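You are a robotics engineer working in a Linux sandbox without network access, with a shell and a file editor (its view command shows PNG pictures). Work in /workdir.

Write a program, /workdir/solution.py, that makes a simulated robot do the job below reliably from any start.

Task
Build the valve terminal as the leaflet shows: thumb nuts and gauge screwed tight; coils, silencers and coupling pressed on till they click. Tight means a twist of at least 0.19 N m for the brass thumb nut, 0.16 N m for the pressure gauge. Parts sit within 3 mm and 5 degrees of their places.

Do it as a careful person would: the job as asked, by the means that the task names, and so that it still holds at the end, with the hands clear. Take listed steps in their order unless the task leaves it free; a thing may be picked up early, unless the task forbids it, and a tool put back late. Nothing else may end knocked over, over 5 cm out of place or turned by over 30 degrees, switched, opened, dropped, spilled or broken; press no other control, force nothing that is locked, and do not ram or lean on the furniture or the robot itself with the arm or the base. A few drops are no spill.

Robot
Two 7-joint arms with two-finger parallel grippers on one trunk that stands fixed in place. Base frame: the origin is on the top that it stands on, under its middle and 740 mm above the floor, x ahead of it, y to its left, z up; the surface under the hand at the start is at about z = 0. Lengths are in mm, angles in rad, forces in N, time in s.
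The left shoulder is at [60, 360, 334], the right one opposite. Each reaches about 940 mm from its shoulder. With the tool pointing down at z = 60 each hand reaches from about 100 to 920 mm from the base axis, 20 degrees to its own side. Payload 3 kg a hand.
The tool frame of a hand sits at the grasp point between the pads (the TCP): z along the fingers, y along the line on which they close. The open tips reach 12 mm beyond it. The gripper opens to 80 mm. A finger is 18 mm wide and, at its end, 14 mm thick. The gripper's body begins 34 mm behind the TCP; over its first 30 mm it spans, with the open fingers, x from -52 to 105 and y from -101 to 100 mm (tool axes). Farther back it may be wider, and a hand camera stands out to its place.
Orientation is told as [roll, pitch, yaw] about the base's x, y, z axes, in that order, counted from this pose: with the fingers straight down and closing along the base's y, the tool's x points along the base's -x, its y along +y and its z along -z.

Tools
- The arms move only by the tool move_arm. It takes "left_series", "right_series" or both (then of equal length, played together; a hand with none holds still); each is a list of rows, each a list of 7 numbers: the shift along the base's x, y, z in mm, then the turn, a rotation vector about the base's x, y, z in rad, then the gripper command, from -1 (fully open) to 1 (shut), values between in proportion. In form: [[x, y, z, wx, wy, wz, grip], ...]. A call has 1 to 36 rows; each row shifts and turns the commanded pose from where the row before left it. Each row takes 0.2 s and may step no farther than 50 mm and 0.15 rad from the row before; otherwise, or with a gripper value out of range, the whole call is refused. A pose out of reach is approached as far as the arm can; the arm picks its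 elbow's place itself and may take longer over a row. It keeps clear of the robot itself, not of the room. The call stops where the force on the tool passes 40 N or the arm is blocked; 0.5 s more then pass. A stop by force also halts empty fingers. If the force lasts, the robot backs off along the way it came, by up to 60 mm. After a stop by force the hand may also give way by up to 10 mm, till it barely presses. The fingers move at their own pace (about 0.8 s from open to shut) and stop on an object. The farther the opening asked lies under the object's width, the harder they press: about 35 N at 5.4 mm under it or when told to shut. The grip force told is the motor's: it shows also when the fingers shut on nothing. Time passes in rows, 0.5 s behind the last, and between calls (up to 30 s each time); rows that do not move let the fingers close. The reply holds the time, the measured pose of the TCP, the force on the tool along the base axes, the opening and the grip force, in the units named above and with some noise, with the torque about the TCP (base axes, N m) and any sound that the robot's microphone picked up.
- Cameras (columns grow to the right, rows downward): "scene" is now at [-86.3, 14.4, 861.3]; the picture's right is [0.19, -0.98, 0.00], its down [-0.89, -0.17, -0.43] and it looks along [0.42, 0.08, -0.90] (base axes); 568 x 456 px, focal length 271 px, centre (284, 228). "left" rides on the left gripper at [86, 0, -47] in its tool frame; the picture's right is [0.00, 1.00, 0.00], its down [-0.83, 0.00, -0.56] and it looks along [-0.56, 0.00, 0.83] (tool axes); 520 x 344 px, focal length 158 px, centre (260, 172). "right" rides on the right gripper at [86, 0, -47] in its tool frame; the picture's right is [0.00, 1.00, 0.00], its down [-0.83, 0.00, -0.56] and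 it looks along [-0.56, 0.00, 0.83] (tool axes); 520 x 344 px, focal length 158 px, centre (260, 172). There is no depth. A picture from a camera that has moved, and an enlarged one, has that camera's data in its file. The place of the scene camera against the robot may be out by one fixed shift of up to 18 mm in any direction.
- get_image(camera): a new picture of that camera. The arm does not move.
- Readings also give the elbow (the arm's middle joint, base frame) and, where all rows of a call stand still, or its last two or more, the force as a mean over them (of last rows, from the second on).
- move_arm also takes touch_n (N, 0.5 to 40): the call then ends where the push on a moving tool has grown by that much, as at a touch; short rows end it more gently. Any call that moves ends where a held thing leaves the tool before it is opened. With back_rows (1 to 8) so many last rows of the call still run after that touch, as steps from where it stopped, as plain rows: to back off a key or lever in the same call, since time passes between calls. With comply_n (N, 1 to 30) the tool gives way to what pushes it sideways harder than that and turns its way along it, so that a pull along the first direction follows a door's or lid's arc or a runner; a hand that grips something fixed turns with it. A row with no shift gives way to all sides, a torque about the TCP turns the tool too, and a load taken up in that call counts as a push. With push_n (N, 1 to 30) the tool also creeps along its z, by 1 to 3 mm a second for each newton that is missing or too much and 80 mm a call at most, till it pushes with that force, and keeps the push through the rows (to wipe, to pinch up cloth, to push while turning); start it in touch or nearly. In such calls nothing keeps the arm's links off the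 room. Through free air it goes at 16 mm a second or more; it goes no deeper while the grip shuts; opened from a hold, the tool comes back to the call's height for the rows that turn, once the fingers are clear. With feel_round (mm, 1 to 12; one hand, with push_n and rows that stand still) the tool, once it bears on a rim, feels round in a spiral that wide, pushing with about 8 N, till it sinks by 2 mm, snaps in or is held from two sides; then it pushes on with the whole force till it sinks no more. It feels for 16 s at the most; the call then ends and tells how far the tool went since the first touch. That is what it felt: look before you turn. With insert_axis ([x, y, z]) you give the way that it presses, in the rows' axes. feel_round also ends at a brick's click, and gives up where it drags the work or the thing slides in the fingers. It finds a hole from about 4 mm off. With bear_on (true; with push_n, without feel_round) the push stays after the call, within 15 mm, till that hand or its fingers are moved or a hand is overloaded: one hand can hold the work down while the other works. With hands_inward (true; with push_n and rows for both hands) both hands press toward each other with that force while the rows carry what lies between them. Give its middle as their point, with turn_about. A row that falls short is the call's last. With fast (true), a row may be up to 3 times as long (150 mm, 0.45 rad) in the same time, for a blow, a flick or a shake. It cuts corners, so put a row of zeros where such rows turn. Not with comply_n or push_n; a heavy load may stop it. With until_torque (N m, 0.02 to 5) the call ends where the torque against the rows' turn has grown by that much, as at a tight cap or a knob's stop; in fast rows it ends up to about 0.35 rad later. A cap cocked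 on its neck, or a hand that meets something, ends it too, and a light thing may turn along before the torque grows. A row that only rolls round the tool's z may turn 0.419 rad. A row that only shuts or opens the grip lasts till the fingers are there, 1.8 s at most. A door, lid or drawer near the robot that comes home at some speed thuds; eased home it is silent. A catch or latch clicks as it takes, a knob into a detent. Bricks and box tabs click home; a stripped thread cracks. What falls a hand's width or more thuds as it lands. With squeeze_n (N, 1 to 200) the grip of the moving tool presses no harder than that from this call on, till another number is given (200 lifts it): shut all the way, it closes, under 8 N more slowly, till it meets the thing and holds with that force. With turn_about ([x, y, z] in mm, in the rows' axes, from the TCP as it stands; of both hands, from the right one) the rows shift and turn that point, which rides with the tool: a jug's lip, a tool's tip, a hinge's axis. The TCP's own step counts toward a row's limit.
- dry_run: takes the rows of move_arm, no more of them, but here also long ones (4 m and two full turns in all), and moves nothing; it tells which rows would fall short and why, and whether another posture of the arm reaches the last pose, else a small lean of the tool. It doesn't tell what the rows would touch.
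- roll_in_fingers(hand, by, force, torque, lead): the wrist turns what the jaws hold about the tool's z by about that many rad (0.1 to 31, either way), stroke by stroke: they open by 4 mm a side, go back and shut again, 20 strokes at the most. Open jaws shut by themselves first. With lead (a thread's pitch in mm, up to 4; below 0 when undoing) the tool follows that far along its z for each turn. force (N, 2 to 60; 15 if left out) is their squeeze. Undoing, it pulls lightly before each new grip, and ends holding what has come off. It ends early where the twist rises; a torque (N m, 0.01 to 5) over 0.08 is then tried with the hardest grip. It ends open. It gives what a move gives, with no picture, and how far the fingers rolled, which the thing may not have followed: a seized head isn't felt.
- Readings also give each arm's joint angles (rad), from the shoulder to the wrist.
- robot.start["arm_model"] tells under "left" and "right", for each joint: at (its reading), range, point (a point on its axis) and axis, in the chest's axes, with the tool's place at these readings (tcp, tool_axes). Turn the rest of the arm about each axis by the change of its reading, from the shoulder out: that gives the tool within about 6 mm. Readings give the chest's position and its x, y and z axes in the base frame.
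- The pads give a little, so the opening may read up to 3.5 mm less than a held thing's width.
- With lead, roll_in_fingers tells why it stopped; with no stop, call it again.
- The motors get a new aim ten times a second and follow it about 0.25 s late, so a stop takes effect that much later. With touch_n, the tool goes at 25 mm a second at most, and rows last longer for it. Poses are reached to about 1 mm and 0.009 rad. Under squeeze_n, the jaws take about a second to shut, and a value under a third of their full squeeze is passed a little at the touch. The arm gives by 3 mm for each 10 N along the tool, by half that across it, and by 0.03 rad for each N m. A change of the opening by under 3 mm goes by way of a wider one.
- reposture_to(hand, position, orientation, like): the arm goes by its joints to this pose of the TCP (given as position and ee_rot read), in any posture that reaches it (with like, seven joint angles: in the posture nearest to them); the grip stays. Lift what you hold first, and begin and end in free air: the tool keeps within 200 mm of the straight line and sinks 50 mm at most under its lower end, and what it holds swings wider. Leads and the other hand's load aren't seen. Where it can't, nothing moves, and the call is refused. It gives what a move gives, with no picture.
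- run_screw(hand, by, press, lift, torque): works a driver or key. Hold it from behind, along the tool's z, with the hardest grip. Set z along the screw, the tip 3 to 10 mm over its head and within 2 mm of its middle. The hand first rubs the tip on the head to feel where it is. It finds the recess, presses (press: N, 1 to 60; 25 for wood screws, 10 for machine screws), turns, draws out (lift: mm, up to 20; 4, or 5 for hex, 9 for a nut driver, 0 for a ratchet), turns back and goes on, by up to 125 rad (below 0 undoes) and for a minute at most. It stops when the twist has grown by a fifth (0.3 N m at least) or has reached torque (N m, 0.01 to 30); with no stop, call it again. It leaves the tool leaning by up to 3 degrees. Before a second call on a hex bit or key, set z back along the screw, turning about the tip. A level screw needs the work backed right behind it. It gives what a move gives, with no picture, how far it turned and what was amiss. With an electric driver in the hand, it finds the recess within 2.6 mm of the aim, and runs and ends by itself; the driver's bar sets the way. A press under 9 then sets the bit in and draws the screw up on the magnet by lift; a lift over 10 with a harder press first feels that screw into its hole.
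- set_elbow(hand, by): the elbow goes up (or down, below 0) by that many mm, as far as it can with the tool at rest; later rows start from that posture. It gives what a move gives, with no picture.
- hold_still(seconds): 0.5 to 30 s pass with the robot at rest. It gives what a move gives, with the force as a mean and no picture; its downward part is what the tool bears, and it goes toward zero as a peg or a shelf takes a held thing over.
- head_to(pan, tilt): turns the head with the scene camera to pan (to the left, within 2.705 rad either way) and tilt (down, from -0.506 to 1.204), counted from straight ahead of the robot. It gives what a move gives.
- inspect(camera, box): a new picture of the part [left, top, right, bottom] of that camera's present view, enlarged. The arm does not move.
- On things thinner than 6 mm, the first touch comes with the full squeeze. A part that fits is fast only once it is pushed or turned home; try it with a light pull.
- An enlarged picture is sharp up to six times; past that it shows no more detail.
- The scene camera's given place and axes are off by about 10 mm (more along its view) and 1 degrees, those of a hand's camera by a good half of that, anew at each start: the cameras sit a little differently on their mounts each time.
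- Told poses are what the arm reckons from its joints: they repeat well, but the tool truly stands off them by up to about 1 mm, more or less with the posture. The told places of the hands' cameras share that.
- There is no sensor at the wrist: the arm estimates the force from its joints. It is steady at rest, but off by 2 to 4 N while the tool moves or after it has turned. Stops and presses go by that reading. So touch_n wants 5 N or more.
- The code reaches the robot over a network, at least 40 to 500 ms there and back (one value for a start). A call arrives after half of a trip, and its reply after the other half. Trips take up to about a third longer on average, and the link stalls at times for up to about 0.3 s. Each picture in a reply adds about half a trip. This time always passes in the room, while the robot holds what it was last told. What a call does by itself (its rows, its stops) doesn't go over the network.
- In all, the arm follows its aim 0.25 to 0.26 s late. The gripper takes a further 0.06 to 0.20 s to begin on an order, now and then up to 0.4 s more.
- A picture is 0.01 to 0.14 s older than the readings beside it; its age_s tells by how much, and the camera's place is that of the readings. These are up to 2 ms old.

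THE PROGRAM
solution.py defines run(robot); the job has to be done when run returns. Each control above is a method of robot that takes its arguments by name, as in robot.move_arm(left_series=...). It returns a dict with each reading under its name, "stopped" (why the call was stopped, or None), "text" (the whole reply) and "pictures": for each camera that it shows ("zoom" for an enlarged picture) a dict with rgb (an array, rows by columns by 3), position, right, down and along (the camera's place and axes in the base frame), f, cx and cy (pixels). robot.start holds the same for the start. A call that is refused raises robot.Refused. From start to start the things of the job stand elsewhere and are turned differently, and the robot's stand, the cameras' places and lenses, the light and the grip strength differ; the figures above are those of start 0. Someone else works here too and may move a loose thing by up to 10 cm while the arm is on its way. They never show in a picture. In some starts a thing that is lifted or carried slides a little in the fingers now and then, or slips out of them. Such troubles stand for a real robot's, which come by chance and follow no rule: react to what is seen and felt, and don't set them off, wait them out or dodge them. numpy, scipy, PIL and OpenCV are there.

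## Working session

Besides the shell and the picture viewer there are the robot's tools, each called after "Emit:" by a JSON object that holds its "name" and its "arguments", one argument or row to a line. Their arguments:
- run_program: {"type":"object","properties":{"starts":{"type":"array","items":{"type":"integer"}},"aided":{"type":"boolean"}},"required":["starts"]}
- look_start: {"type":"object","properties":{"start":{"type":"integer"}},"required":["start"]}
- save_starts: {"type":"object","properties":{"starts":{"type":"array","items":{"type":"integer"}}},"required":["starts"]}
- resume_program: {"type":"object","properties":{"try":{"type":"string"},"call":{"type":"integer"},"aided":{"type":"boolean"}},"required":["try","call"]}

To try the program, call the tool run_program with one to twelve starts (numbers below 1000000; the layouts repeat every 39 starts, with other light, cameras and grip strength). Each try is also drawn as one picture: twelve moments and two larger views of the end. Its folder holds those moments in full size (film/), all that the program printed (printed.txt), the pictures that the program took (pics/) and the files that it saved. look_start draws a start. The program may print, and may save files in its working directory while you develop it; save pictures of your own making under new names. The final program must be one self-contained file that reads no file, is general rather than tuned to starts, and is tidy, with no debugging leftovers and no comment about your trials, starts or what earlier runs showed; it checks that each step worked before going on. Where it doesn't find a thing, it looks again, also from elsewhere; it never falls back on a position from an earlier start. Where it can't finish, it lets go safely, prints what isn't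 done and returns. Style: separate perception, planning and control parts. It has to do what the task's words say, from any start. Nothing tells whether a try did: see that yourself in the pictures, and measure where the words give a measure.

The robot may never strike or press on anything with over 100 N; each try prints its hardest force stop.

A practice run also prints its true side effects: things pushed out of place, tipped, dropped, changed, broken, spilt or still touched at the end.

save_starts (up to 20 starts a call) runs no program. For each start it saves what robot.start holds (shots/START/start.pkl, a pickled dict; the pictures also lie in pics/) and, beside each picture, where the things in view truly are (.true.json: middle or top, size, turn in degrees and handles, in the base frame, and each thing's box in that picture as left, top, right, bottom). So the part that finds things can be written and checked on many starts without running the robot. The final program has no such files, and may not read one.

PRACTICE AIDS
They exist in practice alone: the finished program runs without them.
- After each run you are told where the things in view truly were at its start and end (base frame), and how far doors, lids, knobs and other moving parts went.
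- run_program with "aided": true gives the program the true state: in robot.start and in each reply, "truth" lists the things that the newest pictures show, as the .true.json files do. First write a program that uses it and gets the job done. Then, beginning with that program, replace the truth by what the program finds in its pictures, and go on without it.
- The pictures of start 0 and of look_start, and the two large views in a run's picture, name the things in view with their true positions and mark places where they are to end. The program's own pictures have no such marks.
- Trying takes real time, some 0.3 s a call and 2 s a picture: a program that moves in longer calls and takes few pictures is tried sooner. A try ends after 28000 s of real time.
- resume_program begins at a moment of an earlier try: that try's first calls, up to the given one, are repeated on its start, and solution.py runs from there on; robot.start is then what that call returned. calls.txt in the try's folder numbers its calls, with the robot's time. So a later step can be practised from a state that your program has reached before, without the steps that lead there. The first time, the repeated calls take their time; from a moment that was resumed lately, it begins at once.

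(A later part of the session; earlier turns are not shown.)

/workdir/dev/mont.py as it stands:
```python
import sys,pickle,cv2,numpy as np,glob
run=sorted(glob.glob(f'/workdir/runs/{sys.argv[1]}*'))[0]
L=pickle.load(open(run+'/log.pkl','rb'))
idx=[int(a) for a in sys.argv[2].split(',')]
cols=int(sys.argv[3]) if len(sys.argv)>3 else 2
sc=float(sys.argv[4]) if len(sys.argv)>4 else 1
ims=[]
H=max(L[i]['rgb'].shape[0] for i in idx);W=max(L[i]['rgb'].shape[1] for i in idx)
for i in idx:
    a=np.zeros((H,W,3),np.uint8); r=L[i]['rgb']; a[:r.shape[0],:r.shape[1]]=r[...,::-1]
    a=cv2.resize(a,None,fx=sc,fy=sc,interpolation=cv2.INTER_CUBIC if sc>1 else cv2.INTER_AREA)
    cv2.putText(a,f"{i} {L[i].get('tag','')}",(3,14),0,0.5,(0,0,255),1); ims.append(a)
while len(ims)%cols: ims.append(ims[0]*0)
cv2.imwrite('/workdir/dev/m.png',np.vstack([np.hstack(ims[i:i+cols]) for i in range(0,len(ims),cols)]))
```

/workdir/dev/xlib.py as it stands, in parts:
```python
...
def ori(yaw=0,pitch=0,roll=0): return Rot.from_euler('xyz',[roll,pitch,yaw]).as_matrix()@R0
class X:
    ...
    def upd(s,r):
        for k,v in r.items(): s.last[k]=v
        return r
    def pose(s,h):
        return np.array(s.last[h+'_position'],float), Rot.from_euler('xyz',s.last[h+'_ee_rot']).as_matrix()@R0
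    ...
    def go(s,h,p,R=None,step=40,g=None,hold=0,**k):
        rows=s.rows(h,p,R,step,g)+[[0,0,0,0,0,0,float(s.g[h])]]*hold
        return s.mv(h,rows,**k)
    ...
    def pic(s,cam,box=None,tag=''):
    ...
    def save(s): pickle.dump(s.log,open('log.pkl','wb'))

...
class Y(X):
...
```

```bash
cd /workdir; cat runs/007*/out.txt | sed -E 's/real=[0-9.]+//' | cut -c1-420
```

```text
TRUE 0 [([339.0, -208.0, 81.0], -82.0, 0, [74.0, 89.0])]
r [339.4, -207.9, 89.3] [0.0, 0.0, -0.005] F [-2.2, -1.1, 6.3] T [0.07, -0.15, -0.09] o 23.8 40.0 False [] n=5  sim=1.8
TRUE 1 [([339.0, -208.0, 81.0], -82.0, 0, [74.0, 89.0])]
r [339.3, -209.9, 89.0] [-0.004, 0.002, -1.512] F [6.9, -4.4, -0.3] T [0.09, 0.25, -0.08] o 23.4 40.0 False [] n=4  sim=2.1
TRUE 2 [([339.0, -208.0, 81.0], -161.0, 0, [74.0, 89.0])]
r [339.2, -210.0, 88.9] [-0.004, 0.004, -1.512] F [2.5, -2.2, 0.3] T [0.04, 0.14, -0.08] o 32.3 0.1 False [] n=1  sim=1.6
r [338.4, -208.7, 89.2] [0.0, 0.0, 3.007] F [-3.4, 1.6, -0.4] T [0.23, -0.35, -0.01] o 32.3 0.0 False [] n=11  sim=2.8
r [339.7, -207.8, 89.1] [0.0, 0.0, 2.997] F [-3.5, 1.6, -0.3] T [0.2, -0.39, 0.05] o 32.3 0.0 False [] n=1  sim=0.8
r [339.7, -208.0, 89.1] [0.0, 0.0, 2.997] F [-3.7, 0.1, 0.3] T [0.23, -0.36, 0.04] o 24.1 39.9 False [] n=1  sim=1.2
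r [339.1, -207.5, 88.2] [0.0, 0.007, -1.512] F [1.1, 1.1, 0.9] T [0.18, 0.06, 0.03] o 24.1 40.1 False [] n=11  sim=3.8
TRUE 3 [([339.0, -208.0, 80.0], -60.0, 0, [73.0, 88.0])]
r [339.3, -207.6, 89.4] [0.0, 0.007, -1.51] F [1.4, -2.3, 0.1] T [0.08, 0.09, -0.01] o 33.0 0.0 False [] n=1  sim=1.2
r [338.7, -208.0, 89.0] [0.003, 0.009, 2.993] F [-4.6, 2.1, 0.4] T [0.04, -0.46, 0.05] o 33.0 0.0 False [] n=11  sim=2.8
r [339.6, -207.8, 88.6] [0.0, 0.002, 2.988] F [-4.0, 1.8, -0.9] T [0.11, -0.42, 0.02] o 33.0 0.0 False [] n=1  sim=0.9
r [339.5, -208.0, 88.6] [0.0, 0.002, 2.986] F [-4.6, 1.5, 0.0] T [0.08, -0.42, -0.03] o 23.8 40.3 False [] n=1  sim=1.0
r [339.2, -207.4, 88.2] [-0.002, 0.005, -1.512] F [7.6, -3.3, 0.4] T [-0.06, 0.56, -0.01] o 23.8 39.8 False [] n=11  sim=3.8
TRUE 4 [([339.0, -208.0, 80.0], 45.0, 0, [72.0, 87.0])]
r [339.2, -207.4, 88.9] [-0.002, 0.005, -1.512] F [6.6, -6.4, 0.4] T [0.07, 0.54, -0.06] o 32.7 0.2 False [] n=1  sim=1.4
r [339.2, -207.9, 89.2] [0.0, 0.002, 2.995] F [1.0, 0.2, 0.3] T [-0.07, 0.17, 0.0] o 32.7 0.0 False [] n=11  sim=2.8
r [339.2, -208.2, 89.3] [0.0, 0.002, 2.984] F [1.1, -0.1, 0.2] T [-0.06, 0.2, 0.04] o 32.7 0.1 False [] n=1  sim=0.8
r [339.2, -207.9, 89.3] [-0.002, 0.002, 2.984] F [2.1, 0.8, 0.4] T [-0.03, 0.2, 0.04] o 23.8 40.4 False [] n=1  sim=1.1
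r [339.3, -207.8, 88.6] [-0.002, 0.004, -1.503] F [3.2, -5.8, 5.1] T [-0.04, 0.45, -0.07] o 23.8 39.6 False ['right hand out of reach, approached as far as the arm can: row 11 (row 11: joint 7 at its end (1 is at the shoulder); short by 0.0 mm and 0.017 rad)'] n=11  sim=3.6
TRUE 5 [([339.0, -208.0, 79.0], 148.0, 0, [71.0, 86.0])]
r [339.3, -207.9, 88.5] [-0.003, 0.004, -1.507] F [5.4, -4.8, 0.2] T [-0.02, 0.43, -0.05] o 32.7 0.0 False [] n=1  sim=1.6
r [339.2, -207.9, 88.0] [0.002, 0.0, 3.011] F [1.2, -0.2, -0.3] T [-0.06, 0.17, -0.07] o 32.7 0.0 False [] n=11  sim=2.8
r [339.4, -207.8, 88.1] [0.0, 0.0, 3.0] F [1.0, -0.1, -0.4] T [-0.08, 0.16, -0.07] o 32.7 0.0 False [] n=1  sim=0.9
r [339.5, -207.9, 88.2] [-0.007, 0.0, 3.0] F [-0.3, 0.0, -0.1] T [-0.08, 0.08, 0.02] o 23.8 39.9 False [] n=1  sim=1.2
r [339.1, -207.6, 87.4] [-0.005, -0.002, -1.498] F [4.8, -4.1, 1.9] T [0.08, 0.34, -0.07] o 23.8 39.4 False [] n=11  sim=3.2
TRUE 6 [([339.0, -208.0, 78.0], -110.0, 0, [71.0, 86.0])]
r [339.1, -207.6, 87.3] [-0.005, -0.002, -1.496] F [5.8, -3.5, 0.4] T [0.09, 0.3, -0.02] o 33.0 0.1 False [] n=1  sim=1.3
r [339.3, -207.9, 88.1] [-0.004, 0.002, 3.008] F [1.1, -0.3, 0.2] T [0.06, 0.05, -0.05] o 33.0 0.1 False [] n=11  sim=2.9
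r [339.3, -207.9, 88.1] [-0.004, 0.002, 3.002] F [1.1, -0.5, 0.0] T [0.08, 0.05, 0.0] o 33.0 0.1 False [] n=1  sim=0.8
r [339.3, -207.8, 88.1] [-0.002, 0.002, 3.002] F [0.8, -0.4, 0.5] T [0.05, 0.04, 0.01] o 23.4 40.1 False [] n=1  sim=1.0
r [339.2, -207.8, 87.4] [0.0, 0.0, -1.491] F [4.1, -3.2, 2.0] T [0.09, 0.18, -0.05] o 23.4 39.8 False ['right hand out of reach, approached as far as the arm can: row 11 (row 11: joint 7 at its end (1 is at the shoulder); short by 0.0 mm and 0.017 rad)'] n=11  sim=3.8
TRUE 7 [([339.0, -208.0, 77.0], -8.0, 0, [70.0, 85.0])]
r [339.2, -207.9, 87.3] [0.0, 0.0, -1.483] F [3.7, -4.2, 1.9] T [0.02, 0.16, -0.04] o 32.3 0.2 False [] n=1  sim=1.2
r [338.5, -207.6, 87.5] [0.002, 0.0, 3.026] F [0.8, -0.5, -1.0] T [0.03, -0.03, -0.03] o 32.3 0.1 False [] n=11  sim=2.8
r [339.7, -207.8, 87.3] [0.002, 0.0, 3.018] F [0.1, 0.6, -0.9] T [-0.06, -0.07, 0.03] o 32.3 0.0 False [] n=1  sim=0.8
r [339.7, -208.1, 87.2] [0.004, 0.0, 3.016] F [-0.4, -2.9, 0.3] T [0.17, -0.14, 0.03] o 24.1 40.3 False [] n=1  sim=1.2
r [339.3, -207.5, 86.6] [0.002, 0.003, -1.489] F [1.2, -5.0, 3.9] T [0.22, 0.48, -0.05] o 24.1 40.1 False [] n=11  sim=2.8
TRUE 8 [([339.0, -208.0, 77.0], 94.0, 0, [69.0, 84.0])]
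r [340.1, -207.5, 86.5] [0.002, 0.002, -1.489] F [3.4, -5.6, 1.9] T [0.18, 0.38, -0.12] o 33.0 0.0 False [] n=1  sim=1.4
r [339.9, -208.2, 87.2] [-0.005, 0.002, 3.02] F [-1.2, -0.2, 0.4] T [0.11, -0.14, -0.01] o 33.0 0.1 False [] n=11  sim=2.8
r [339.0, -208.3, 87.2] [0.003, 0.004, 3.016] F [-0.6, -0.3, 0.1] T [0.07, -0.08, 0.02] o 33.0 0.0 False [] n=1  sim=0.8
r [339.0, -207.9, 87.3] [0.003, 0.004, 3.016] F [0.0, -0.3, -0.2] T [0.2, 0.01, 0.01] o 23.8 39.9 False [] n=1  sim=1.1
r [339.4, -208.6, 84.8] [0.002, -0.002, -1.49] F [4.5, -9.3, 7.4] T [0.15, 0.45, -0.24] o 23.4 39.9 False [] n=11  sim=3.6
TRUE 9 [([339.0, -208.0, 76.0], -160.0, 0, [69.0, 84.0])]
r [339.3, -208.7, 84.6] [0.0, 0.0, -1.499] F [6.1, -4.4, 1.8] T [0.03, 0.49, -0.25] o 32.3 0.1 False [] n=1  sim=2.1
r [339.3, -207.5, 85.3] [0.0, 0.003, 3.021] F [-0.3, 0.1, 0.4] T [0.0, 0.09, -0.07] o 32.3 0.1 False [] n=11  sim=2.8
r [339.1, -208.3, 85.6] [0.0, -0.005, 3.016] F [0.0, 0.5, 0.3] T [-0.06, 0.11, -0.09] o 32.3 0.1 False [] n=1  sim=0.8
r [339.2, -207.9, 85.6] [0.0, -0.005, 3.016] F [0.5, 2.8, 0.8] T [-0.03, 0.08, -0.08] o 24.1 39.7 False [] n=1  sim=1.3
r [339.1, -207.9, 84.7] [0.002, -0.005, -1.489] F [3.4, -7.9, 4.8] T [0.29, 0.29, -0.12] o 24.1 39.2 False [] n=11  sim=3.3
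TRUE 10 [([339.0, -208.0, 75.0], -59.0, 0, [68.0, 83.0])]
r [339.1, -207.9, 84.6] [0.002, -0.003, -1.489] F [5.2, -6.1, 0.7] T [0.21, 0.37, -0.05] o 33.0 0.1 False [] n=1  sim=1.8
r [339.2, -208.2, 85.4] [0.007, -0.001, 3.025] F [0.1, -2.1, -0.6] T [0.36, 0.0, 0.01] o 33.0 0.2 False [] n=11  sim=2.9
r [339.4, -208.6, 85.4] [-0.002, -0.003, 3.018] F [-0.6, -0.8, -0.1] T [0.28, -0.01, 0.07] o 33.0 0.0 False [] n=1  sim=0.8
r [339.4, -208.0, 85.4] [-0.004, -0.003, 3.018] F [-0.4, -1.7, 0.1] T [0.32, 0.02, 0.06] o 23.8 40.2 False [] n=1  sim=1.0
r [340.0, -208.3, 81.3] [-0.004, -0.002, -0.51] F [7.2, -6.8, 1.3] T [0.24, 0.31, 0.06] o 23.8 39.9 True ['stopped in row 10 (right hand): the force on the tool passed its limit at 50 N (the readings are from after the stop); the commanded pose is now the measured one'] n=11  sim=3.4
TRUE 11 [([339.0, -208.0, 75.0], 106.0, 0, [67.0, 82.0])]
r [340.0, -208.6, 80.4] [-0.007, 0.003, -0.604] F [-5.6, -12.1, 17.5] T [0.19, 0.27, 0.06] o 23.8 40.1 False [] n=2  sim=1.2
r [340.0, -208.6, 80.4] [-0.007, 0.005, -0.605] F [-4.5, -10.9, 15.9] T [0.17, 0.34, 0.02] o 23.8 40.4 False [] 
TRUE 12 [([339.0, -208.0, 75.0], 101.0, 0, [67.0, 82.0])]
r [340.0, -208.7, 80.3] [-0.009, 0.004, -0.7] F [-6.5, -12.0, 18.3] T [0.02, 0.26, -0.03] o 23.8 40.1 False [] n=2  sim=1.2
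r [340.0, -208.7, 80.3] [-0.009, 0.004, -0.7] F [-6.8, -12.3, 18.5] T [0.12, 0.22, 0.02] o 23.8 40.6 False [] 
TRUE 13 [([339.0, -208.0, 75.0], 95.0, 0, [67.0, 82.0])]
r [339.9, -208.8, 80.2] [-0.005, 0.0, -0.803] F [7.9, -5.0, -4.9] T [0.24, 0.4, 0.06] o 23.8 40.1 False [] n=2  sim=1.4
r [339.9, -208.8, 80.2] [-0.007, 0.0, -0.799] F [5.8, -7.2, -3.2] T [0.24, 0.32, 0.0] o 23.8 40.4 False [] 
TRUE 14 [([339.0, -208.0, 75.0], 89.0, 0, [67.0, 82.0])]
r [339.8, -208.8, 80.2] [-0.005, -0.002, -0.897] F [3.9, -6.3, -3.4] T [0.06, 0.21, 0.03] o 23.8 40.4 False [] n=2  sim=1.2
r [339.8, -208.8, 80.2] [-0.005, -0.002, -0.897] F [2.4, -7.7, -1.4] T [0.15, 0.16, 0.03] o 23.8 40.4 False [] 
TRUE 15 [([339.0, -208.0, 75.0], 84.0, 0, [67.0, 82.0])]
r [339.7, -208.9, 80.2] [-0.005, -0.004, -0.997] F [3.9, -8.2, -2.5] T [0.11, 0.38, -0.06] o 23.8 39.7 False [] n=2  sim=1.2
r [339.7, -208.9, 80.2] [-0.005, -0.004, -0.997] F [4.1, -8.1, -2.4] T [0.11, 0.39, -0.08] o 23.8 40.6 False [] 
TRUE 16 [([339.0, -208.0, 75.0], 78.0, 0, [67.0, 82.0])]
r [340.0, -208.5, 80.3] [-0.005, -0.004, -0.995] F [4.0, -5.1, 0.9] T [0.21, 0.38, 0.0] o 32.7 0.1 False [] n=1  sim=2.2
r [340.9, -207.7, 140.9] [-0.003, 0.003, -1.0] F [4.7, -4.7, -0.6] T [0.08, 0.35, -0.1] o 32.7 0.0 False [] n=2  sim=1.4
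== pick sil
r [483.2, -215.3, 128.8] [0.002, 0.003, 0.003] F [2.6, -4.6, -0.5] T [0.25, 0.19, -0.01] o 33.7 0.1 False [] n=8  sim=2.2
r [482.7, -215.0, 72.1] [0.002, -0.005, -0.002] F [2.7, -3.5, 1.7] T [0.13, 0.25, -0.03] o 33.7 0.2 False [] n=4  sim=1.4
r [483.4, -214.9, 72.3] [-0.007, -0.005, 0.0] F [2.8, -3.3, 0.7] T [0.11, 0.2, -0.03] o 33.7 0.0 False [] n=2  sim=1.1
r [482.6, -214.5, 41.9] [0.0, 0.003, 0.0] F [3.5, -2.8, 0.8] T [0.02, 0.32, -0.05] o 33.7 0.0 False [] n=4  sim=1.4
r [482.6, -214.5, 41.8] [0.002, 0.003, 0.0] F [3.6, -2.5, 1.0] T [-0.03, 0.35, -0.05] o 14.9 40.0 False [] n=1  sim=1.0
r [483.0, -215.2, 140.7] [0.0, 0.003, 0.0] F [2.8, -4.2, 1.3] T [0.23, 0.29, -0.05] o 14.9 40.4 False [] n=4  sim=1.4
r [288.9, -190.0, 139.6] [0.0, 0.003, 0.0] F [3.3, -2.9, -0.8] T [0.16, 0.32, 0.0] o 14.9 39.9 False [] n=5  sim=1.8
r [288.4, -187.6, 72.3] [-0.002, 0.0, -0.002] F [2.9, -3.7, 0.9] T [0.15, 0.32, 0.11] o 14.9 39.5 False [] n=4  sim=1.8
r [288.2, -188.4, 72.2] [-0.002, 0.0, -0.002] F [2.9, -3.6, 1.4] T [0.16, 0.31, 0.01] o 14.9 40.0 False [] n=2  sim=1.1
r [288.2, -188.1, 71.2] [-0.002, 0.0, -0.002] F [3.0, -3.7, 1.4] T [0.17, 0.28, -0.02] o 14.9 40.0 False ["right hand out of reach, approached as far as the arm can: row 1, 2, 3, 4, 5, 6, 7, 8, 9, 10 (row 1: the arm would meet the robot's body; short by 0.0 mm and 0.0 rad)"] n=10  sim=12.6
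TRUE 19 [([289.0, -189.0, 52.0], 45.0, 0, [29.0, 75.0])]
r [288.2, -188.1, 71.2] [-0.002, 0.0, -0.002] F [3.1, -3.7, 1.6] T [0.12, 0.3, 0.0] o 25.7 0.0 False [] n=1  sim=1.7
r [288.5, -188.9, 140.4] [0.0, -0.009, 0.0] F [1.7, -2.9, 0.3] T [0.19, 0.15, 0.0] o 25.7 0.1 False [] n=2  sim=1.4
r [419.7, -419.6, 199.3] [0.002, 0.007, -0.005] F [2.7, -2.9, 0.5] T [0.02, 0.24, 0.06] o 25.7 0.0 False [] n=7  sim=2.1
== pick gauge
l [170.0, -98.2, 131.5] [0.005, 0.004, -1.225] F [-2.8, 3.2, -1.2] T [-0.41, -0.16, 0.01] o 52.1 0.0 False [] n=17  sim=4.0
l [170.4, -98.4, 64.4] [-0.004, -0.002, -1.216] F [-1.2, 4.0, 1.2] T [-0.57, -0.02, 0.05] o 52.1 0.0 False [] n=4  sim=1.4
l [170.2, -97.3, 66.6] [-0.004, -0.002, -1.225] F [-2.0, 3.0, 0.3] T [-0.47, -0.08, 0.08] o 52.1 0.0 False [] n=2  sim=1.0
l [169.7, -98.3, 36.2] [0.005, 0.0, -1.225] F [-1.6, 1.9, -1.4] T [-0.26, -0.03, 0.04] o 52.1 0.0 False [] n=4  sim=1.4
l [169.6, -98.4, 36.1] [0.005, 0.0, -1.225] F [-1.8, 2.0, -1.1] T [-0.3, -0.08, 0.04] o 34.6 39.8 False [] n=1  sim=1.7
l [171.0, -98.0, 140.3] [-0.002, 0.0, -1.216] F [0.6, 4.1, -3.1] T [-0.54, 0.18, -0.01] o 34.6 39.8 False [] n=5  sim=1.6
l [286.7, -130.3, 139.8] [0.005, 0.002, -0.005] F [1.2, 2.4, -2.1] T [-0.41, 0.13, -0.03] o 34.6 40.2 False [] n=10  sim=2.8
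l [287.1, -129.2, 65.7] [-0.004, 0.002, 0.002] F [1.0, 1.3, -1.9] T [-0.14, 0.31, 0.01] o 34.6 40.3 False [] n=4  sim=1.4
l [287.3, -130.2, 66.9] [-0.004, 0.002, 0.002] F [1.2, 1.0, -1.7] T [-0.15, 0.31, -0.07] o 34.6 39.8 False [] n=2  sim=1.0
l [287.8, -129.8, 59.8] [-0.002, -0.002, 0.001] F [0.9, 0.8, 6.3] T [-0.19, 0.24, -0.07] o 34.6 40.1 False [] n=10  sim=2.7
TRUE 22 [([287.0, -130.0, 40.0], 175.0, 0, [24.0, 57.0])]
l [287.8, -129.8, 59.8] [-0.004, -0.007, -0.005] F [-0.5, -0.2, 1.1] T [-0.02, 0.01, -0.13] o 34.6 40.1 True ['the left tool went since the first touch: [0.0, 0.1, 0.0]', 'stopped in row 10 (left hand): it sank and bears again, or is held from two sides; the commanded pose is now the measured one'] n=10  sim=4.9
TRUE 23 [([287.0, -130.0, 40.0], 175.0, 0, [24.0, 57.0])]
l [286.9, -130.5, 59.5] [-0.003, -0.007, -1.611] F [-5.4, 1.1, 4.3] T [-0.32, -0.17, -0.01] o 34.6 39.6 False [] n=4  sim=2.1
TRUE 24 [([287.0, -130.0, 40.0], 83.0, 0, [24.0, 57.0])]
l [286.8, -130.4, 59.4] [-0.005, -0.007, -1.615] F [-2.4, 2.6, -2.0] T [-0.44, -0.2, -0.07] o 43.6 0.0 False [] n=1  sim=1.6
l [287.7, -129.7, 57.7] [-0.005, -0.005, -0.002] F [1.1, 0.1, 0.0] T [0.11, 0.18, -0.06] o 43.6 0.1 False [] n=4  sim=1.5
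l [287.7, -129.8, 57.6] [-0.005, -0.006, -0.005] F [1.4, 1.0, 0.5] T [0.09, 0.2, -0.03] o 34.6 40.3 False [] n=1  sim=1.5
l [287.2, -130.2, 57.4] [-0.005, -0.007, -1.609] F [-2.7, 0.5, 2.7] T [-0.15, 0.1, 0.05] o 34.6 39.4 False [] n=4  sim=1.8
TRUE 25 [([287.0, -130.0, 40.0], -9.0, 0, [23.0, 56.0])]
l [287.0, -130.3, 57.1] [-0.005, -0.007, -1.611] F [-0.5, 2.0, -1.3] T [-0.27, 0.03, 0.04] o 43.6 0.0 False [] n=1  sim=1.8
l [287.8, -129.8, 55.2] [-0.007, -0.004, 0.0] F [0.0, 1.1, -2.1] T [-0.11, 0.07, -0.01] o 43.6 0.0 False [] n=4  sim=1.4
l [287.7, -129.8, 55.2] [-0.007, -0.004, -0.005] F [0.3, 1.6, -1.9] T [-0.16, 0.13, 0.03] o 34.6 39.8 False [] n=1  sim=1.7
l [287.1, -130.4, 54.9] [-0.007, -0.006, -1.604] F [-3.6, 1.9, 1.2] T [-0.29, 0.11, 0.2] o 34.6 39.7 False [] n=4  sim=1.7
TRUE 26 [([287.0, -130.0, 40.0], -101.0, 0, [23.0, 56.0])]
l [287.1, -130.4, 54.8] [-0.007, -0.006, -1.604] F [-0.8, 2.9, -2.5] T [-0.33, 0.05, 0.21] o 43.9 0.1 False [] n=1  sim=2.0
l [287.8, -129.8, 52.8] [-0.009, -0.004, 0.004] F [1.2, 1.0, -1.7] T [-0.09, 0.12, 0.04] o 43.9 0.0 False [] n=4  sim=1.4
l [287.8, -129.8, 52.8] [-0.002, -0.003, -0.002] F [1.7, -2.1, -2.2] T [0.28, -0.01, -0.02] o 34.6 39.9 False [] n=1  sim=1.7
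l [287.1, -130.3, 52.6] [0.0, -0.005, -1.605] F [-2.6, 3.3, 0.2] T [-0.44, 0.25, -0.05] o 34.6 40.2 False [] n=4  sim=1.8
TRUE 27 [([287.0, -130.0, 39.0], 167.0, 0, [23.0, 56.0])]
l [287.0, -130.3, 52.5] [0.0, -0.005, -1.607] F [0.2, 4.2, -4.0] T [-0.5, 0.19, -0.03] o 43.9 0.1 False [] n=1  sim=1.6
l [287.7, -129.7, 50.6] [-0.009, -0.002, 0.004] F [1.0, 1.5, -1.5] T [-0.26, 0.17, -0.02] o 43.9 0.0 False [] n=4  sim=1.4
l [288.2, -129.7, 50.6] [-0.007, -0.002, 0.0] F [0.5, 2.4, -0.8] T [-0.33, 0.06, -0.1] o 34.6 40.1 False [] n=1  sim=1.5
l [286.9, -130.7, 50.4] [-0.005, -0.007, -1.609] F [-4.7, 3.2, 5.5] T [-0.44, 0.1, 0.02] o 34.6 40.2 False [] n=4  sim=1.7
TRUE 28 [([287.0, -130.0, 39.0], 75.0, 0, [23.0, 56.0])]
l [286.5, -130.6, 50.8] [-0.002, -0.005, -1.609] F [-4.1, 4.9, 0.0] T [-0.45, -0.05, 0.09] o 43.6 0.1 False [] n=1  sim=1.8
l [287.5, -129.8, 47.6] [-0.005, -0.004, 0.004] F [0.4, 0.1, -1.4] T [0.1, 0.12, -0.05] o 43.6 0.1 False [] n=4  sim=1.4
l [287.5, -130.0, 47.6] [-0.004, -0.005, 0.0] F [0.5, 0.2, -1.1] T [0.12, 0.17, -0.12] o 35.0 40.3 False [] n=1  sim=1.6
l [287.1, -130.4, 47.6] [0.009, -0.003, -1.604] F [-1.8, 1.9, 3.0] T [-0.41, -0.17, -0.06] o 35.0 40.0 False [] n=4  sim=1.7
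TRUE 29 [([287.0, -130.0, 39.0], -17.0, 0, [22.0, 55.0])]
l [286.2, -130.5, 48.1] [0.012, -0.003, -1.604] F [-4.4, 3.6, 0.1] T [-0.52, -0.2, 0.05] o 43.9 0.1 False [] n=1  sim=2.1
l [288.1, -129.3, 45.8] [-0.009, -0.005, 0.005] F [0.3, 0.9, -0.4] T [-0.07, 0.08, -0.11] o 44.2 0.1 False [] n=4  sim=1.4
l [287.9, -129.7, 45.7] [-0.007, -0.005, -0.002] F [-0.4, 0.4, -0.3] T [-0.02, -0.04, -0.13] o 34.6 39.3 False [] n=1  sim=1.2
l [287.1, -130.4, 45.5] [-0.007, -0.007, -1.609] F [-3.4, 0.8, 1.7] T [-0.26, 0.2, 0.11] o 34.6 39.9 False [] n=4  sim=1.8
TRUE 30 [([287.0, -130.0, 39.0], -109.0, 0, [22.0, 55.0])]
l [285.2, -130.9, 46.3] [-0.003, -0.005, -1.611] F [-5.9, 1.6, 0.6] T [-0.34, -0.2, 0.08] o 43.2 0.1 False [] n=1  sim=1.5
l [288.0, -130.2, 44.0] [-0.006, -0.002, 0.004] F [0.2, 1.4, -0.3] T [-0.13, 0.06, -0.04] o 43.6 0.1 False [] n=4  sim=1.5
l [288.0, -129.8, 43.7] [-0.004, -0.003, -0.002] F [0.6, 1.1, -0.2] T [0.02, 0.07, 0.0] o 35.0 40.0 False [] n=1  sim=1.5
l [287.3, -130.8, 43.8] [0.005, -0.007, -1.311] F [-0.4, 2.5, -2.8] T [-0.25, 0.03, -0.06] o 35.0 40.0 True ['stopped in row 4 (left hand): the torque grew by the amount asked; the commanded pose is now the measured one'] n=4  sim=1.8
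TRUE 31 [([287.0, -130.0, 39.0], 176.0, 0, [22.0, 55.0])]
```

```bash
cd /workdir
cat > dev/kin0.py <<'E'
QLO=np.array([-2.862,-1.728,-2.862,0.105,-2.862,-0.576,-3.648]);QHI=np.array([2.862,1.728,2.862,3.037,2.862,3.124,2.077])
S=np.array([60,-360,334.]);M=np.diag([1.,-1,1])
def Rz(a):
    a=np.asarray(a,float);c,s=np.cos(a),np.sin(a);o=np.zeros_like(c)
    return np.stack([c,-s,o,s,c,o,o,o,o+1],-1).reshape(a.shape+(3,3))
def Ry(a):
    a=np.asarray(a,float);c,s=np.cos(a),np.sin(a);o=np.zeros_like(c)
    return np.stack([c,o,s,o,o+1,o,-s,o,c],-1).reshape(a.shape+(3,3))
def fk(q):
    R1=Rz(q[0]);R2=R1@Ry(q[1]);R3=R2@Rz(q[2]);E=S+R3@[82.5,0,316];R4=R3@Ry(q[3]);W=E+R4@[-82.5,0,384]
    R5=R4@Rz(q[4]);R6=R5@Ry(q[5]);P=W+R6@[-88,0,207];R7=R6@Rz(q[6])
    ax=np.array([R1[:,2],R2[:,1],R3[:,2],R4[:,1],R5[:,2],R6[:,1],R7[:,2]]);pt=np.array([S,S,S,E,W,W,P])
    return P,R7,np.vstack([np.cross(ax,P-pt).T,ax.T]),E,W
def ik(p,R,q7):
    R6=R@Rz(-q7);W=p-R6@[-88,0,207];v=S-W;d=np.linalg.norm(v,axis=1)
    a,b=np.hypot(82.5,316),np.hypot(82.5,384)
    with np.errstate(invalid='ignore'):
        q4=np.arccos((d*d-a*a-b*b)/(2*a*b))+np.arctan2(82.5,316)+np.arctan2(82.5,384)
        v4=-(np.array([-82.5,0,384])+Ry(-q4)@[82.5,0,316]);v6=np.einsum('nij,ni->nj',R6,v)
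        out=[]
        for sg in (1,-1):
            q6=-np.arctan2(v6[:,0],v6[:,2])+sg*np.arccos(v4[:,2]/np.hypot(v6[:,0],v6[:,2])); q6=(q6+1.8)%(2*np.pi)-1.8
            v5=np.einsum('nij,nj->ni',Ry(q6),v6);q5=np.arctan2(0,v4[:,0])-np.arctan2(v5[:,1],v5[:,0]);q5=(q5+np.pi)%(2*np.pi)-np.pi
            R3=R6@Ry(-q6)@Rz(-q5)@Ry(-q4)
            for s in (1,-1):
                out.append(np.stack([np.arctan2(s*R3[:,1,2],s*R3[:,0,2]),s*np.arccos(R3[:,2,2]),np.arctan2(s*R3[:,2,1],-s*R3[:,2,0]),q4,q5,q6,q7],1))
    q=np.vstack(out);return q[((q>QLO)&(q<QHI)).all(1)]
def best(p,R,f=None):
    q=ik(np.array(p,float),R,np.arange(-3.6,2.05,0.03))
    if f is not None: q=q[f(q)]
    m=np.minimum(q-QLO,QHI-q)*[1,1,1,3,1,1,1]
    return q[np.argmax(m.min(1))]
E
cat dev/xlib.py dev/kin0.py > dev/t5.py; cat >> dev/t5.py <<'E'
np.set_printoptions(precision=2,suppress=True,linewidth=170)
print(fk([0.38467, 0.02304, 0.08238, 2.15496, -0.00227, 0.96377, 0.46792])[:2])
print(fk([-0.14713, -0.14957, 0.03368, 2.40402, 0.00593, 0.8882, -0.12078])[:2])
for r in (120,170,220,260,300):
    q=ik(np.array([60+r,-360,22.]),ori(0),np.arange(-3.6,2.05,0.2))
    print('r',r)
    for k in q[(q[:,6]>=-0.01)]: print(k,fk(k)[3].round(),fk(k)[4].round())
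E
python3 dev/t5.py | awk 'NR<8 || /^r/ || NR%2==0'
```

```text
(array([ 542.4 , -116.97,  289.69]), array([[-1., -0., -0.],
       [-0.,  1., -0.],
       [ 0., -0., -1.]]))
(array([ 529.06, -413.3 ,  273.05]), array([[-1., -0., -0.],
       [-0.,  1., -0.],
       [ 0., -0., -1.]]))
r 120
r 170
[-0.86  0.28  0.4   2.97 -2.27  0.14  1.8 ] [ 189. -461.  617.] [ 250. -446.  229.]
[ 1.95 -0.32 -2.5   3.01 -2.16  0.23  1.6 ] [ 165. -492.  613.] [ 233. -448.  229.]
r 220
[-2.35 -0.53  2.14  3.03 -1.18 -0.48  1.  ] [ 248. -268.  585.] [ 232. -434.  229.]
[-1.67  0.61  1.05  2.98 -1.86  0.55  1.2 ] [ 109. -582.  569.] [ 248. -442.  229.]
[-0.59  0.29  0.2   2.89 -2.    0.06  1.6 ] [ 207. -440.  614.] [ 283. -448.  229.]
[-0.18  0.31 -0.12  2.8  -2.29 -0.05  2.  ] [ 230. -400.  610.] [ 317. -440.  229.]
[ 1.47 -0.61 -2.09  2.98 -1.86  0.55  1.2 ] [ 109. -582.  569.] [ 248. -442.  229.]
r 260
[ 0.3   0.3  -0.55  2.97 -1.04 -0.18  0.8 ] [ 228. -353.  614.] [ 259. -423.  229.]
[ 0.43  0.38 -0.71  2.88 -1.44 -0.25  1.2 ] [ 242. -335.  604.] [ 288. -442.  229.]
[-2.81 -0.33  2.54  2.93 -1.25 -0.2   1.  ] [ 233. -350.  611.] [ 272. -434.  229.]
[-2.2   1.72  1.05  2.97 -2.11  1.63  0.8 ] [ -61. -651.  247.] [ 259. -423.  229.]
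[-1.34  0.47  0.89  2.88 -1.7   0.36  1.2 ] [ 166. -530.  592.] [ 288. -442.  229.]
[ 0.13  0.35 -0.42  2.78 -1.87 -0.15  1.6 ] [ 241. -371.  605.] [ 323. -448.  229.]
[ 0.13  0.38 -0.37  2.69 -2.21 -0.17  2.  ] [ 250. -366.  600.] [ 357. -440.  229.]
[ 1.22 -1.2  -1.98  2.93 -1.89  1.12  1.  ] [  26. -674.  418.] [ 272. -434.  229.]
r 300
[ 0.01  0.26 -0.08  2.96 -0.27 -0.08  0.2 ] [ 221. -366.  618.] [ 274. -377.  229.]
[-0.06  0.28 -0.14  2.91 -0.8  -0.06  0.6 ] [ 224. -381.  616.] [ 287. -410.  229.]
[-0.55  0.31  0.25  2.82 -1.32  0.08  1.  ] [ 218. -433.  610.] [ 312. -434.  229.]
[ 0.5   0.51 -0.72  2.62 -1.93 -0.35  1.8 ] [ 269. -308.  580.] [ 380. -446.  229.]
[ 1.33 -1.25 -1.95  2.82 -1.83  1.15  1.  ] [  60. -679.  404.] [ 312. -434.  229.]
[-2.78 -0.48  2.57  2.57 -2.14 -0.3   2.  ] [ 269. -328.  583.] [ 397. -440.  229.]
```

```bash
cd /workdir; cat dev/xlib.py dev/kin0.py > solution.py; cat >> solution.py <<'E'
def run(robot):
    sys.stdout=open('out.txt','w'); np.set_printoptions(precision=2,suppress=True,linewidth=170)
    x=Y(robot); h='right'; rec=[]
    def q(): return np.array(x.last[h+'_joint angles'])
    def txt(r): return [l for l in r['text'].split('\n') if not l.startswith(('left_','right_','chest','head pan','time_s','left joints','right joints','stops so'))]
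    def rep(p,yaw,f=None,pitch=0):
        R=ori(yaw,pitch); k=best(p,R,f); t0=x.last['time_s']; t=time.time(); q0=q()
        try:
            r=x.upd(robot.reposture_to(hand=h,position=list(map(float,p)),orientation=[0,pitch,yaw],like=list(map(float,k))))
            print('REP',p,yaw,k,'got',q()-k,x.pose(h)[0]-p,x.last[h+'_ee_rot'],f"dq={abs(k-q0).max():.2f} sim={r['time_s']-t0:.1f} real={time.time()-t:.1f}",txt(r))
        except robot.Refused as e: print('REFUSED',p,yaw,k,e)
        return np.array(p,float),yaw
    def mv(c,d,a=0,n=4):
        q0=q(); rows=[[d[0]/n,d[1]/n,d[2]/n,0,0,a/n,-1]]*n
        r=x.upd(robot.move_arm(right_series=rows)); c=(c[0]+d,c[1]+a); e1=x.pose(h)[0]-c[0]
        r2=x.upd(robot.hold_still(seconds=0.5))
        print(d,a,q(),e1,x.pose(h)[0]-c[0],((np.array(x.last[h+'_ee_rot'])-[0,0,c[1]])*1000).round(),txt(r)); rec.append((q0,rows,q(),txt(r))); return c
    try:
        x.go('left',[450,560,260],ori(0))
        c=rep([450,-300,150],0)
        for d,a in [((0,160,0),0),((0,160,0),0),((0,0,-60),0),((0,0,0),1.2),((0,0,0),1.2),((0,0,0),-1.6),((0,0,0),-1.6),((0,0,0),-0.8),((0,0,0),-0.4),((0,0,0),1.6),((-100,-100,0),0.4),((0,-160,0),0),((0.3,0,0),0),((0.3,0,0),0),((0.3,0,0),0),((0,0.3,0),0),((0,0.3,0),0),((0,0.3,0),0),((0,0,-1),0),((0,0,-1),0),((0,0,-1),0),((-50,-100,0),0)]:
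            c=mv(c,np.array(d,float),a)
        c=rep([290,-360,130],0,lambda q:(q[:,1]>0)&(q[:,4]>1))
        for d,a in [((0,0,-60),0),((0,0,0),1.2),((0,0,0),-1.2),((0,0,0),-1.2),((0,0,0),-1.2),((0,0,0),-1.2),((0,0,0),1.6),((0,0,0),1.6),((0,0,60),0.4),((150,0,0),0),((0,150,0),0),((0,150,0),0),((0,-150,0),0),((0,-150,0),0),((-150,0,0),0),((-30,0,-60),0),((-20,0,0),0),((-20,0,0),0),((-20,0,0),0)]:
            c=mv(c,np.array(d,float),a)
        c=rep([300,0,200],1.0)
        c=rep([150,150,130],1.5); x.pic('scene')
        for i in range(6): c=mv(c,np.array([-25.,0,0]))
        x.pic('scene')
        c=rep([450,-400,200],0)
        x.go('left',[400,200,260],ori(-1.5)); x.go('left',[330,100,250],ori(-2.8,-0.6)); x.pic('left')
        x.go('left',[330,-100,250],ori(-3.3,-0.6)); x.pic('left')
    finally: x.save(); sys.stdout.flush(); pickle.dump(rec,open('rec.pkl','wb'))
E
```

```text
(no output)
```

Emit:
{"name": "run_program", "arguments": {
  "starts": [3],
  "aided": true
}}

```text
start 3: the program ran to its end; ended at 150 s after 107 calls; force stops 1, the hardest at 40 N; side effects: none; picture: runs/008_start3/film.png
truly, at the start (base frame, mm): seal plate middle [276.0, 94.0, 12.0], turned -94.0 degrees; solenoid valve middle [249.0, 331.0, 26.0], turned 75.0 degrees; seal plate middle [275.0, 157.0, 12.0], turned -86.0 degrees; solenoid valve middle [189.0, 201.0, 26.0], turned 71.0 degrees; seal plate middle [281.0, 216.0, 12.0], turned -80.0 degrees; blanking block middle [497.0, 328.0, 14.0], turned 34.0 degrees; seal plate middle [275.0, 265.0, 12.0], turned -93.0 degrees; solenoid valve middle [413.0, 206.0, 26.0], turned 177.0 degrees; clamp bar middle [498.0, 35.0, 4.0], turned -97.0 degrees; brass thumb nut middle [444.0, -507.0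, 8.0], turned -170.0 degrees; brass thumb nut middle [378.0, -321.0, 8.0], turned -84.0 degrees; valve coil middle [485.0, -164.0, 14.0], turned -63.0 degrees; valve coil middle [180.0, -35.0, 14.0], turned -132.0 degrees; valve coil middle [408.0, 96.0, 14.0], turned -10.0 degrees; pressure gauge middle [170.0, -98.0, 17.0], turned 105.0 degrees; silencer middle [483.0, -215.0, 23.0], turned 45.0 degrees
truly, at the end (base frame, mm): seal plate middle [276.0, 94.0, 12.0], turned -94.0 degrees; solenoid valve middle [249.0, 331.0, 26.0], turned 75.0 degrees; seal plate middle [275.0, 157.0, 12.0], turned -86.0 degrees; solenoid valve middle [189.0, 201.0, 26.0], turned 71.0 degrees; seal plate middle [281.0, 216.0, 12.0], turned -80.0 degrees; blanking block middle [497.0, 328.0, 14.0], turned 34.0 degrees; seal plate middle [275.0, 265.0, 12.0], turned -93.0 degrees; solenoid valve middle [413.0, 206.0, 26.0], turned 177.0 degrees; clamp bar middle [498.0, 35.0, 4.0], turned -97.0 degrees; brass thumb nut middle [444.0, -507.0, 8.0], turned -170.0 degrees; brass thumb nut middle [378.0, -321.0, 8.0], turned -84.0 degrees; valve coil middle [485.0, -164.0, 14.0], turned -63.0 degrees; valve coil middle [180.0, -35.0, 14.0], turned -132.0 degrees; valve coil middle [408.0, 96.0, 14.0], turned -10.0 degrees; pressure gauge middle [170.0, -98.0, 17.0], turned 105.0 degrees; silencer middle [483.0, -215.0, 23.0], turned 45.0 degrees
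```

```bash
cd /workdir; cat runs/008*/out.txt | sed 's/right hand out of reach, approached as far as the arm can//; s/(1 is at the shoulder)//' | cut -c1-300; python3 dev/mont.py 008 0,1,2,3 2 1.3
```

```text
l [448.8, 560.1, 259.8] [-0.002, 0.0, -0.002] F [1.3, -2.8, 1.4] T [0.39, 0.06, 0.1] o 79.9 0.0 False [] n=9 real=3.3 sim=2.4
REP [450, -300, 150] 0 [-1.21 -0.61  1.5   2.67  0.95  0.78 -0.51] got [ 0.01  0.05 -0.01  0.01 -0.05 -0.03  0.03] [ 0.4  0.1 -0.2] [0.003, 0.002, 0.002] dq=1.40 sim=3.1 real=4.4 []
[  0. 160.   0.] 0 [-1.09 -0.64  1.67  2.5   0.94  0.83 -0.14] [ 0.1  0.2 -0.5] [ 0.1  0.1 -0.5] [0. 2. 0.] []
[  0. 160.   0.] 0 [-1.17 -0.76  1.9   2.17  0.94  0.94  0.15] [-0.3 -0.2 -0.3] [-0.3 -0.2 -0.3] [0. 2. 0.] []
[  0.   0. -60.] 0 [-1.27 -0.84  2.05  2.15  1.06  0.86  0.1 ] [ 0.3 -0.1  0.1] [0.1 0.1 0.3] [0. 2. 0.] []
[0. 0. 0.] 1.2 [-1.39 -0.7   2.18  2.17  0.9   0.74 -1.02] [-0.3  0.5  0. ] [-0.3  0.3 -0.1] [2. 0. 2.] []
[0. 0. 0.] 1.2 [-1.54 -0.58  2.34  2.19  0.71  0.64 -2.11] [-0.2  0.3 -0.1] [ 0.   0.  -0.1] [0. 2. 3.] []
[0. 0. 0.] -1.6 [-1.33 -0.76  2.11  2.16  0.97  0.79 -0.66] [-0.5  0.2  0.3] [-0.3  0.2  0.3] [-4.  2.  1.] []
[0. 0. 0.] -1.6 [-1.22 -0.94  1.97  2.14  1.16  0.95  0.85] [-0.8  0.2 -0.5] [ 0.2  0.2 -0.5] [-2. -2.  1.] []
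[0. 0. 0.] -0.8 [-1.18 -1.02  1.92  2.14  1.23  1.02  1.63] [-0.3  0.2 -0.5] [-0.3  0.2 -0.4] [ 0.  0. -2.] []
[0. 0. 0.] -0.4 [-1.18 -1.    1.93  2.14  1.22  1.    2.03] [-0.3  0.4 -0.2] [-0.3  0.4 -0.2] [2. 0. 0.] []
[0. 0. 0.] 1.6 [-1.27 -0.84  2.05  2.15  1.06  0.86  0.5 ] [ 0.1  0.1 -0.1] [ 0.   0.2 -0.1] [ 2.  2. -3.] []
[-100. -100.    0.] 0.4 [-0.94 -0.55  1.9   2.62  1.06  0.6   0.03] [ 0.1  0.  -0.7] [ 0.5  0.1 -0.7] [-2. -4.  2.] []
[   0. -160.    0.] 0 [-0.91 -0.38  1.6   2.9   1.06  0.44 -0.33] [-0.7  0.1  0.1] [-0.4  0.4  0.2] [-2. -4.  2.] []
[0.3 0.  0. ] 0 [-0.92 -0.38  1.6   2.9   1.05  0.44 -0.33] [0.1 0.1 0. ] [0.1 0.  0. ] [-2. -4.  2.] []
[0.3 0.  0. ] 0 [-0.92 -0.38  1.6   2.9   1.05  0.44 -0.33] [-0.2  0.1  0. ] [-0.2  0.   0. ] [-2. -4.  2.] []
[0.3 0.  0. ] 0 [-0.93 -0.38  1.6   2.9   1.05  0.44 -0.33] [0.3 0.2 0.1] [0.3 0.2 0. ] [-2. -4.  2.] []
[0.  0.3 0. ] 0 [-0.93 -0.38  1.6   2.9   1.05  0.44 -0.33] [ 0.3 -0.1  0. ] [ 0.3 -0.1  0. ] [-2. -4.  2.] []
[0.  0.3 0. ] 0 [-0.93 -0.38  1.61  2.9   1.05  0.44 -0.33] [0.3 0.2 0.1] [0.3 0.1 0.1] [-2. -4.  2.] []
[0.  0.3 0. ] 0 [-0.93 -0.38  1.61  2.9   1.05  0.44 -0.33] [ 0.3 -0.2  0.1] [ 0.3 -0.2  0.1] [-2. -4.  2.] []
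[ 0.  0. -1.] 0 [-0.94 -0.38  1.62  2.9   1.05  0.43 -0.33] [ 0.4 -0.   0.1] [ 0.4 -0.1  0.1] [-2. -4.  2.] []
[ 0.  0. -1.] 0 [-0.94 -0.38  1.62  2.9   1.05  0.43 -0.33] [ 0.4 -0.2  1.1] [ 0.4 -0.1  1.1] [-2. -4.  2.] []
[ 0.  0. -1.] 0 [-0.95 -0.38  1.63  2.9   1.06  0.43 -0.33] [-0.  -0.1  1. ] [-0.  -0.1  1. ] [-2. -4.  2.] []
[ -50. -100.    0.] 0 [-0.93 -0.37  1.61  2.91  1.06  0.42 -0.34] [46.7 94.   0.7] [46.8 94.2  0.7] [-2. -4.  2.] ['stopped in row 2 (right hand): the force on the tool passed its limit at 40 N (the readings are from after the stop); the commanded pose is now the measured one']
REP [290, -360, 130] 0 [-1.56  0.18  1.7   2.74  2.74 -0.46 -2.64] got [ 0.01  0.05  0.02  0.02 -0.11 -0.02  0.14] [ 0.   0.1 -0.4] [0.002, -0.002, -0.004] dq=2.30 sim=3.7 real=5.0 []
[  0.   0. -60.] 0 [-0.79  0.27  1.04  2.81  2.27 -0.3  -2.06] [ 0.2  0.4 -0.4] [-0.1  0.2 -0.1] [ 2. -2. -4.] []
[0. 0. 0.] 1.2 [-0.99  0.36  1.26  2.86  2.01 -0.38 -2.99] [ 0.1  0.  -0.2] [ 0.   0.1 -0.3] [3. 0. 1.] []
[0. 0. 0.] -1.2 [-0.75  0.26  0.99  2.8   2.32 -0.29 -2.12] [0.4 0.1 0.4] [0.1 0.1 0.2] [ 2. -4.  5.] []
[0. 0. 0.] -1.2 [-0.5   0.22  0.67  2.74  2.61 -0.27 -1.26] [ 0.2  0.1 -0.4] [0.4 0.  0. ] [-2. -2. -2.] []
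[0. 0. 0.] -1.2 [-0.48  0.22  0.64  2.73  2.65 -0.27 -0.12] [-0.1  0.3  0. ] [0.  0.3 0. ] [-3. -2. -2.] []
[0. 0. 0.] -1.2 [-0.48  0.22  0.65  2.73  2.62 -0.27  1.12] [ 0.2  0.1 -0.1] [0.  0.1 0. ] [   5.    0. 6282.] []
[0. 0. 0.] 1.6 [-0.85  0.29  1.11  2.82  2.19 -0.32  0.03] [ 0.   0.1 -0.4] [-0.1  0.1 -0.4] [-2.  0. -2.] []
[0. 0. 0.] 1.6 [-1.1   0.47  1.37  2.9   1.83 -0.48 -1.21] [0.  0.4 0.1] [0.3 0.1 0.1] [ 2. -4. -2.] []
[ 0.  0. 60.] 0.4 [-1.5   0.41  1.75  2.81  2.32 -0.57 -2.14] [-0.2  0.3 -0.2] [-0.2  0.2 -0.3] [ 0.  0. -0.] []
[150.   0.   0.] 0 [-0.45  0.31  0.53  2.31  2.85 -0.57 -2.84] [-25.7   0.9  -1.7] [-25.9   0.6  -1.7] [-2. -5.  4.] [': row 4 (row 4: joint 5, 6 at its end ; short by 26.0 mm and 0.017 rad)']
[  0. 150.   0.] 0 [-0.12  0.33  0.48  2.28  2.86 -0.57 -2.57] [-27.4 -50.   -3.3] [-27.6 -50.5  -3.5] [  2. -19.  -2.] [': row 3 (row 3: joint 5, 6 at its end ; short by 13.0 mm and 0.017 rad)']
[  0. 150.   0.] 0 [-0.03  0.35  0.49  2.25  2.83 -0.57 -2.45] [ -28.2 -162.7   -5.5] [ -28.1 -163.5   -5.4] [ 11. -28.  -2.] [': row 2 (row 2: joint 5, 6 at its end ; short by 38.0 mm and 0.017 rad)']
[   0. -150.    0.] 0 [-0.62  0.32  0.68  2.34  2.77 -0.55 -2.79] [ -28.2 -163.1   -5.9] [ -28.2 -163.1   -5.9] [ 11. -28.  -2.] []
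[   0. -150.    0.] 0 [-0.83  0.36  0.5   2.23  2.85 -0.57 -3.26] [ -29.3 -150.9   -6.7] [ -29.3 -150.4   -6.7] [  4. -37.   2.] [': row 4 (row 4: joint 5, 6 at its end ; short by 13.0 mm and 0.0 rad)']
[-150.    0.    0.] 0 [-1.86  0.13  1.28  2.67  2.88 -0.41 -3.48] [ -28.9 -150.6   -7.4] [ -28.9 -150.5   -7.5] [  4. -37.   2.] []
[-30.   0. -60.] 0 [-1.38  0.23  0.88  2.81  2.35 -0.22 -2.88] [ -28.4 -150.8   -7.1] [ -28.7 -150.7   -6.9] [  2. -37.   2.] []
[-20.   0.   0.] 0 [-1.46  0.2   0.91  2.85  2.35 -0.19 -2.92] [ -28.9 -150.7   -6.9] [ -28.7 -150.6   -7. ] [  2. -37.   2.] []
[-20.   0.   0.] 0 [-1.55  0.17  0.95  2.9   2.36 -0.16 -2.98] [ -29.  -150.5   -7.2] [ -28.8 -150.3   -7.3] [  1. -35.   2.] []
[-20.   0.   0.] 0 [-1.68  0.15  1.    2.93  2.38 -0.14 -3.06] [ -29.3 -150.8   -7.1] [ -29.2 -150.7   -7.1] [  2. -35.   2.] []
REP [300, 0, 200] 1.0 [-0.26 -0.39  1.28  2.57  0.55  0.77 -0.42] got [ 0.02  0.03 -0.02  0.   -0.04 -0.01  0.03] [-0.1  0.4  0.1] [-0.002, 0.0, 1.002] dq=2.64 sim=5.0 real=6.6 []
REP [150, 150, 130] 1.5 [ 0.36  0.48  1.01  2.3  -0.67  0.68  0.36] got [ 0.02 -0.01 -0.02  0.    0.02 -0.01 -0.01] [-0.3  0.  -0.9] [-0.002, 0.0, 1.501] dq=1.19 sim=2.4 real=3.7 []
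[-25.   0.   0.] 0 [ 0.41  0.46  0.99  2.32 -0.64  0.67  0.39] [ 0.5 -0.1  0.1] [ 0.3 -0.1  0. ] [ 0.  0. -1.] []
[-25.   0.   0.] 0 [ 0.46  0.45  1.    2.33 -0.64  0.66  0.44] [ 0.5 -0.4 -0.1] [ 0.6 -0.5 -0.2] [ 0.  0. -1.] []
[-25.   0.   0.] 0 [ 0.5   0.45  1.    2.33 -0.64  0.66  0.49] [ 0.1  0.1 -0.3] [ 0.4  0.1 -0.3] [ 0.  0. -1.] []
[-25.   0.   0.] 0 [ 0.55  0.45  1.    2.33 -0.64  0.66  0.53] [ 1.1 -0.4 -0.3] [ 1.2 -0.4 -0.3] [ 0.  0. -1.] []
[-25.   0.   0.] 0 [ 0.45  0.6   1.16  2.31 -0.84  0.76  0.72] [ 0.7 -0.7 -0.4] [ 0.8 -0.6 -0.4] [ 0.  0. -1.] []
[-25.   0.   0.] 0 [ 0.37  0.89  1.32  2.26 -1.12  0.99  0.91] [1.1 0.1 0. ] [ 1.3  0.  -0.1] [ 0.  0. -1.] []
REP [450, -400, 200] 0 [ 1.06 -0.63 -1.24  2.67 -0.8   0.89  0.48] got [-0.    0.01  0.   -0.    0.01 -0.01 -0.  ] [0.1 0.5 0. ] [0.002, 0.0, -0.003] dq=2.56 sim=5.1 real=8.5 []
l [399.8, 199.1, 260.3] [0.0, 0.003, -1.503] F [-2.6, -0.1, -1.1] T [-0.14, 0.0, 0.17] o 79.9 0.1 False [] n=12 real=5.0 sim=3.0
l [330.1, 100.4, 251.0] [0.0, -0.602, -2.8] F [-3.0, -0.7, -1.5] T [-0.12, 0.01, -0.04] o 79.9 0.0 False [] n=11 real=5.6 sim=3.0
l [330.5, -100.1, 249.1] [-0.002, -0.599, 2.983] F [-4.3, 1.2, -1.4] T [-0.33, -0.03, 0.08] o 79.9 0.1 False [] n=6 real=3.5 sim=2.0
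```

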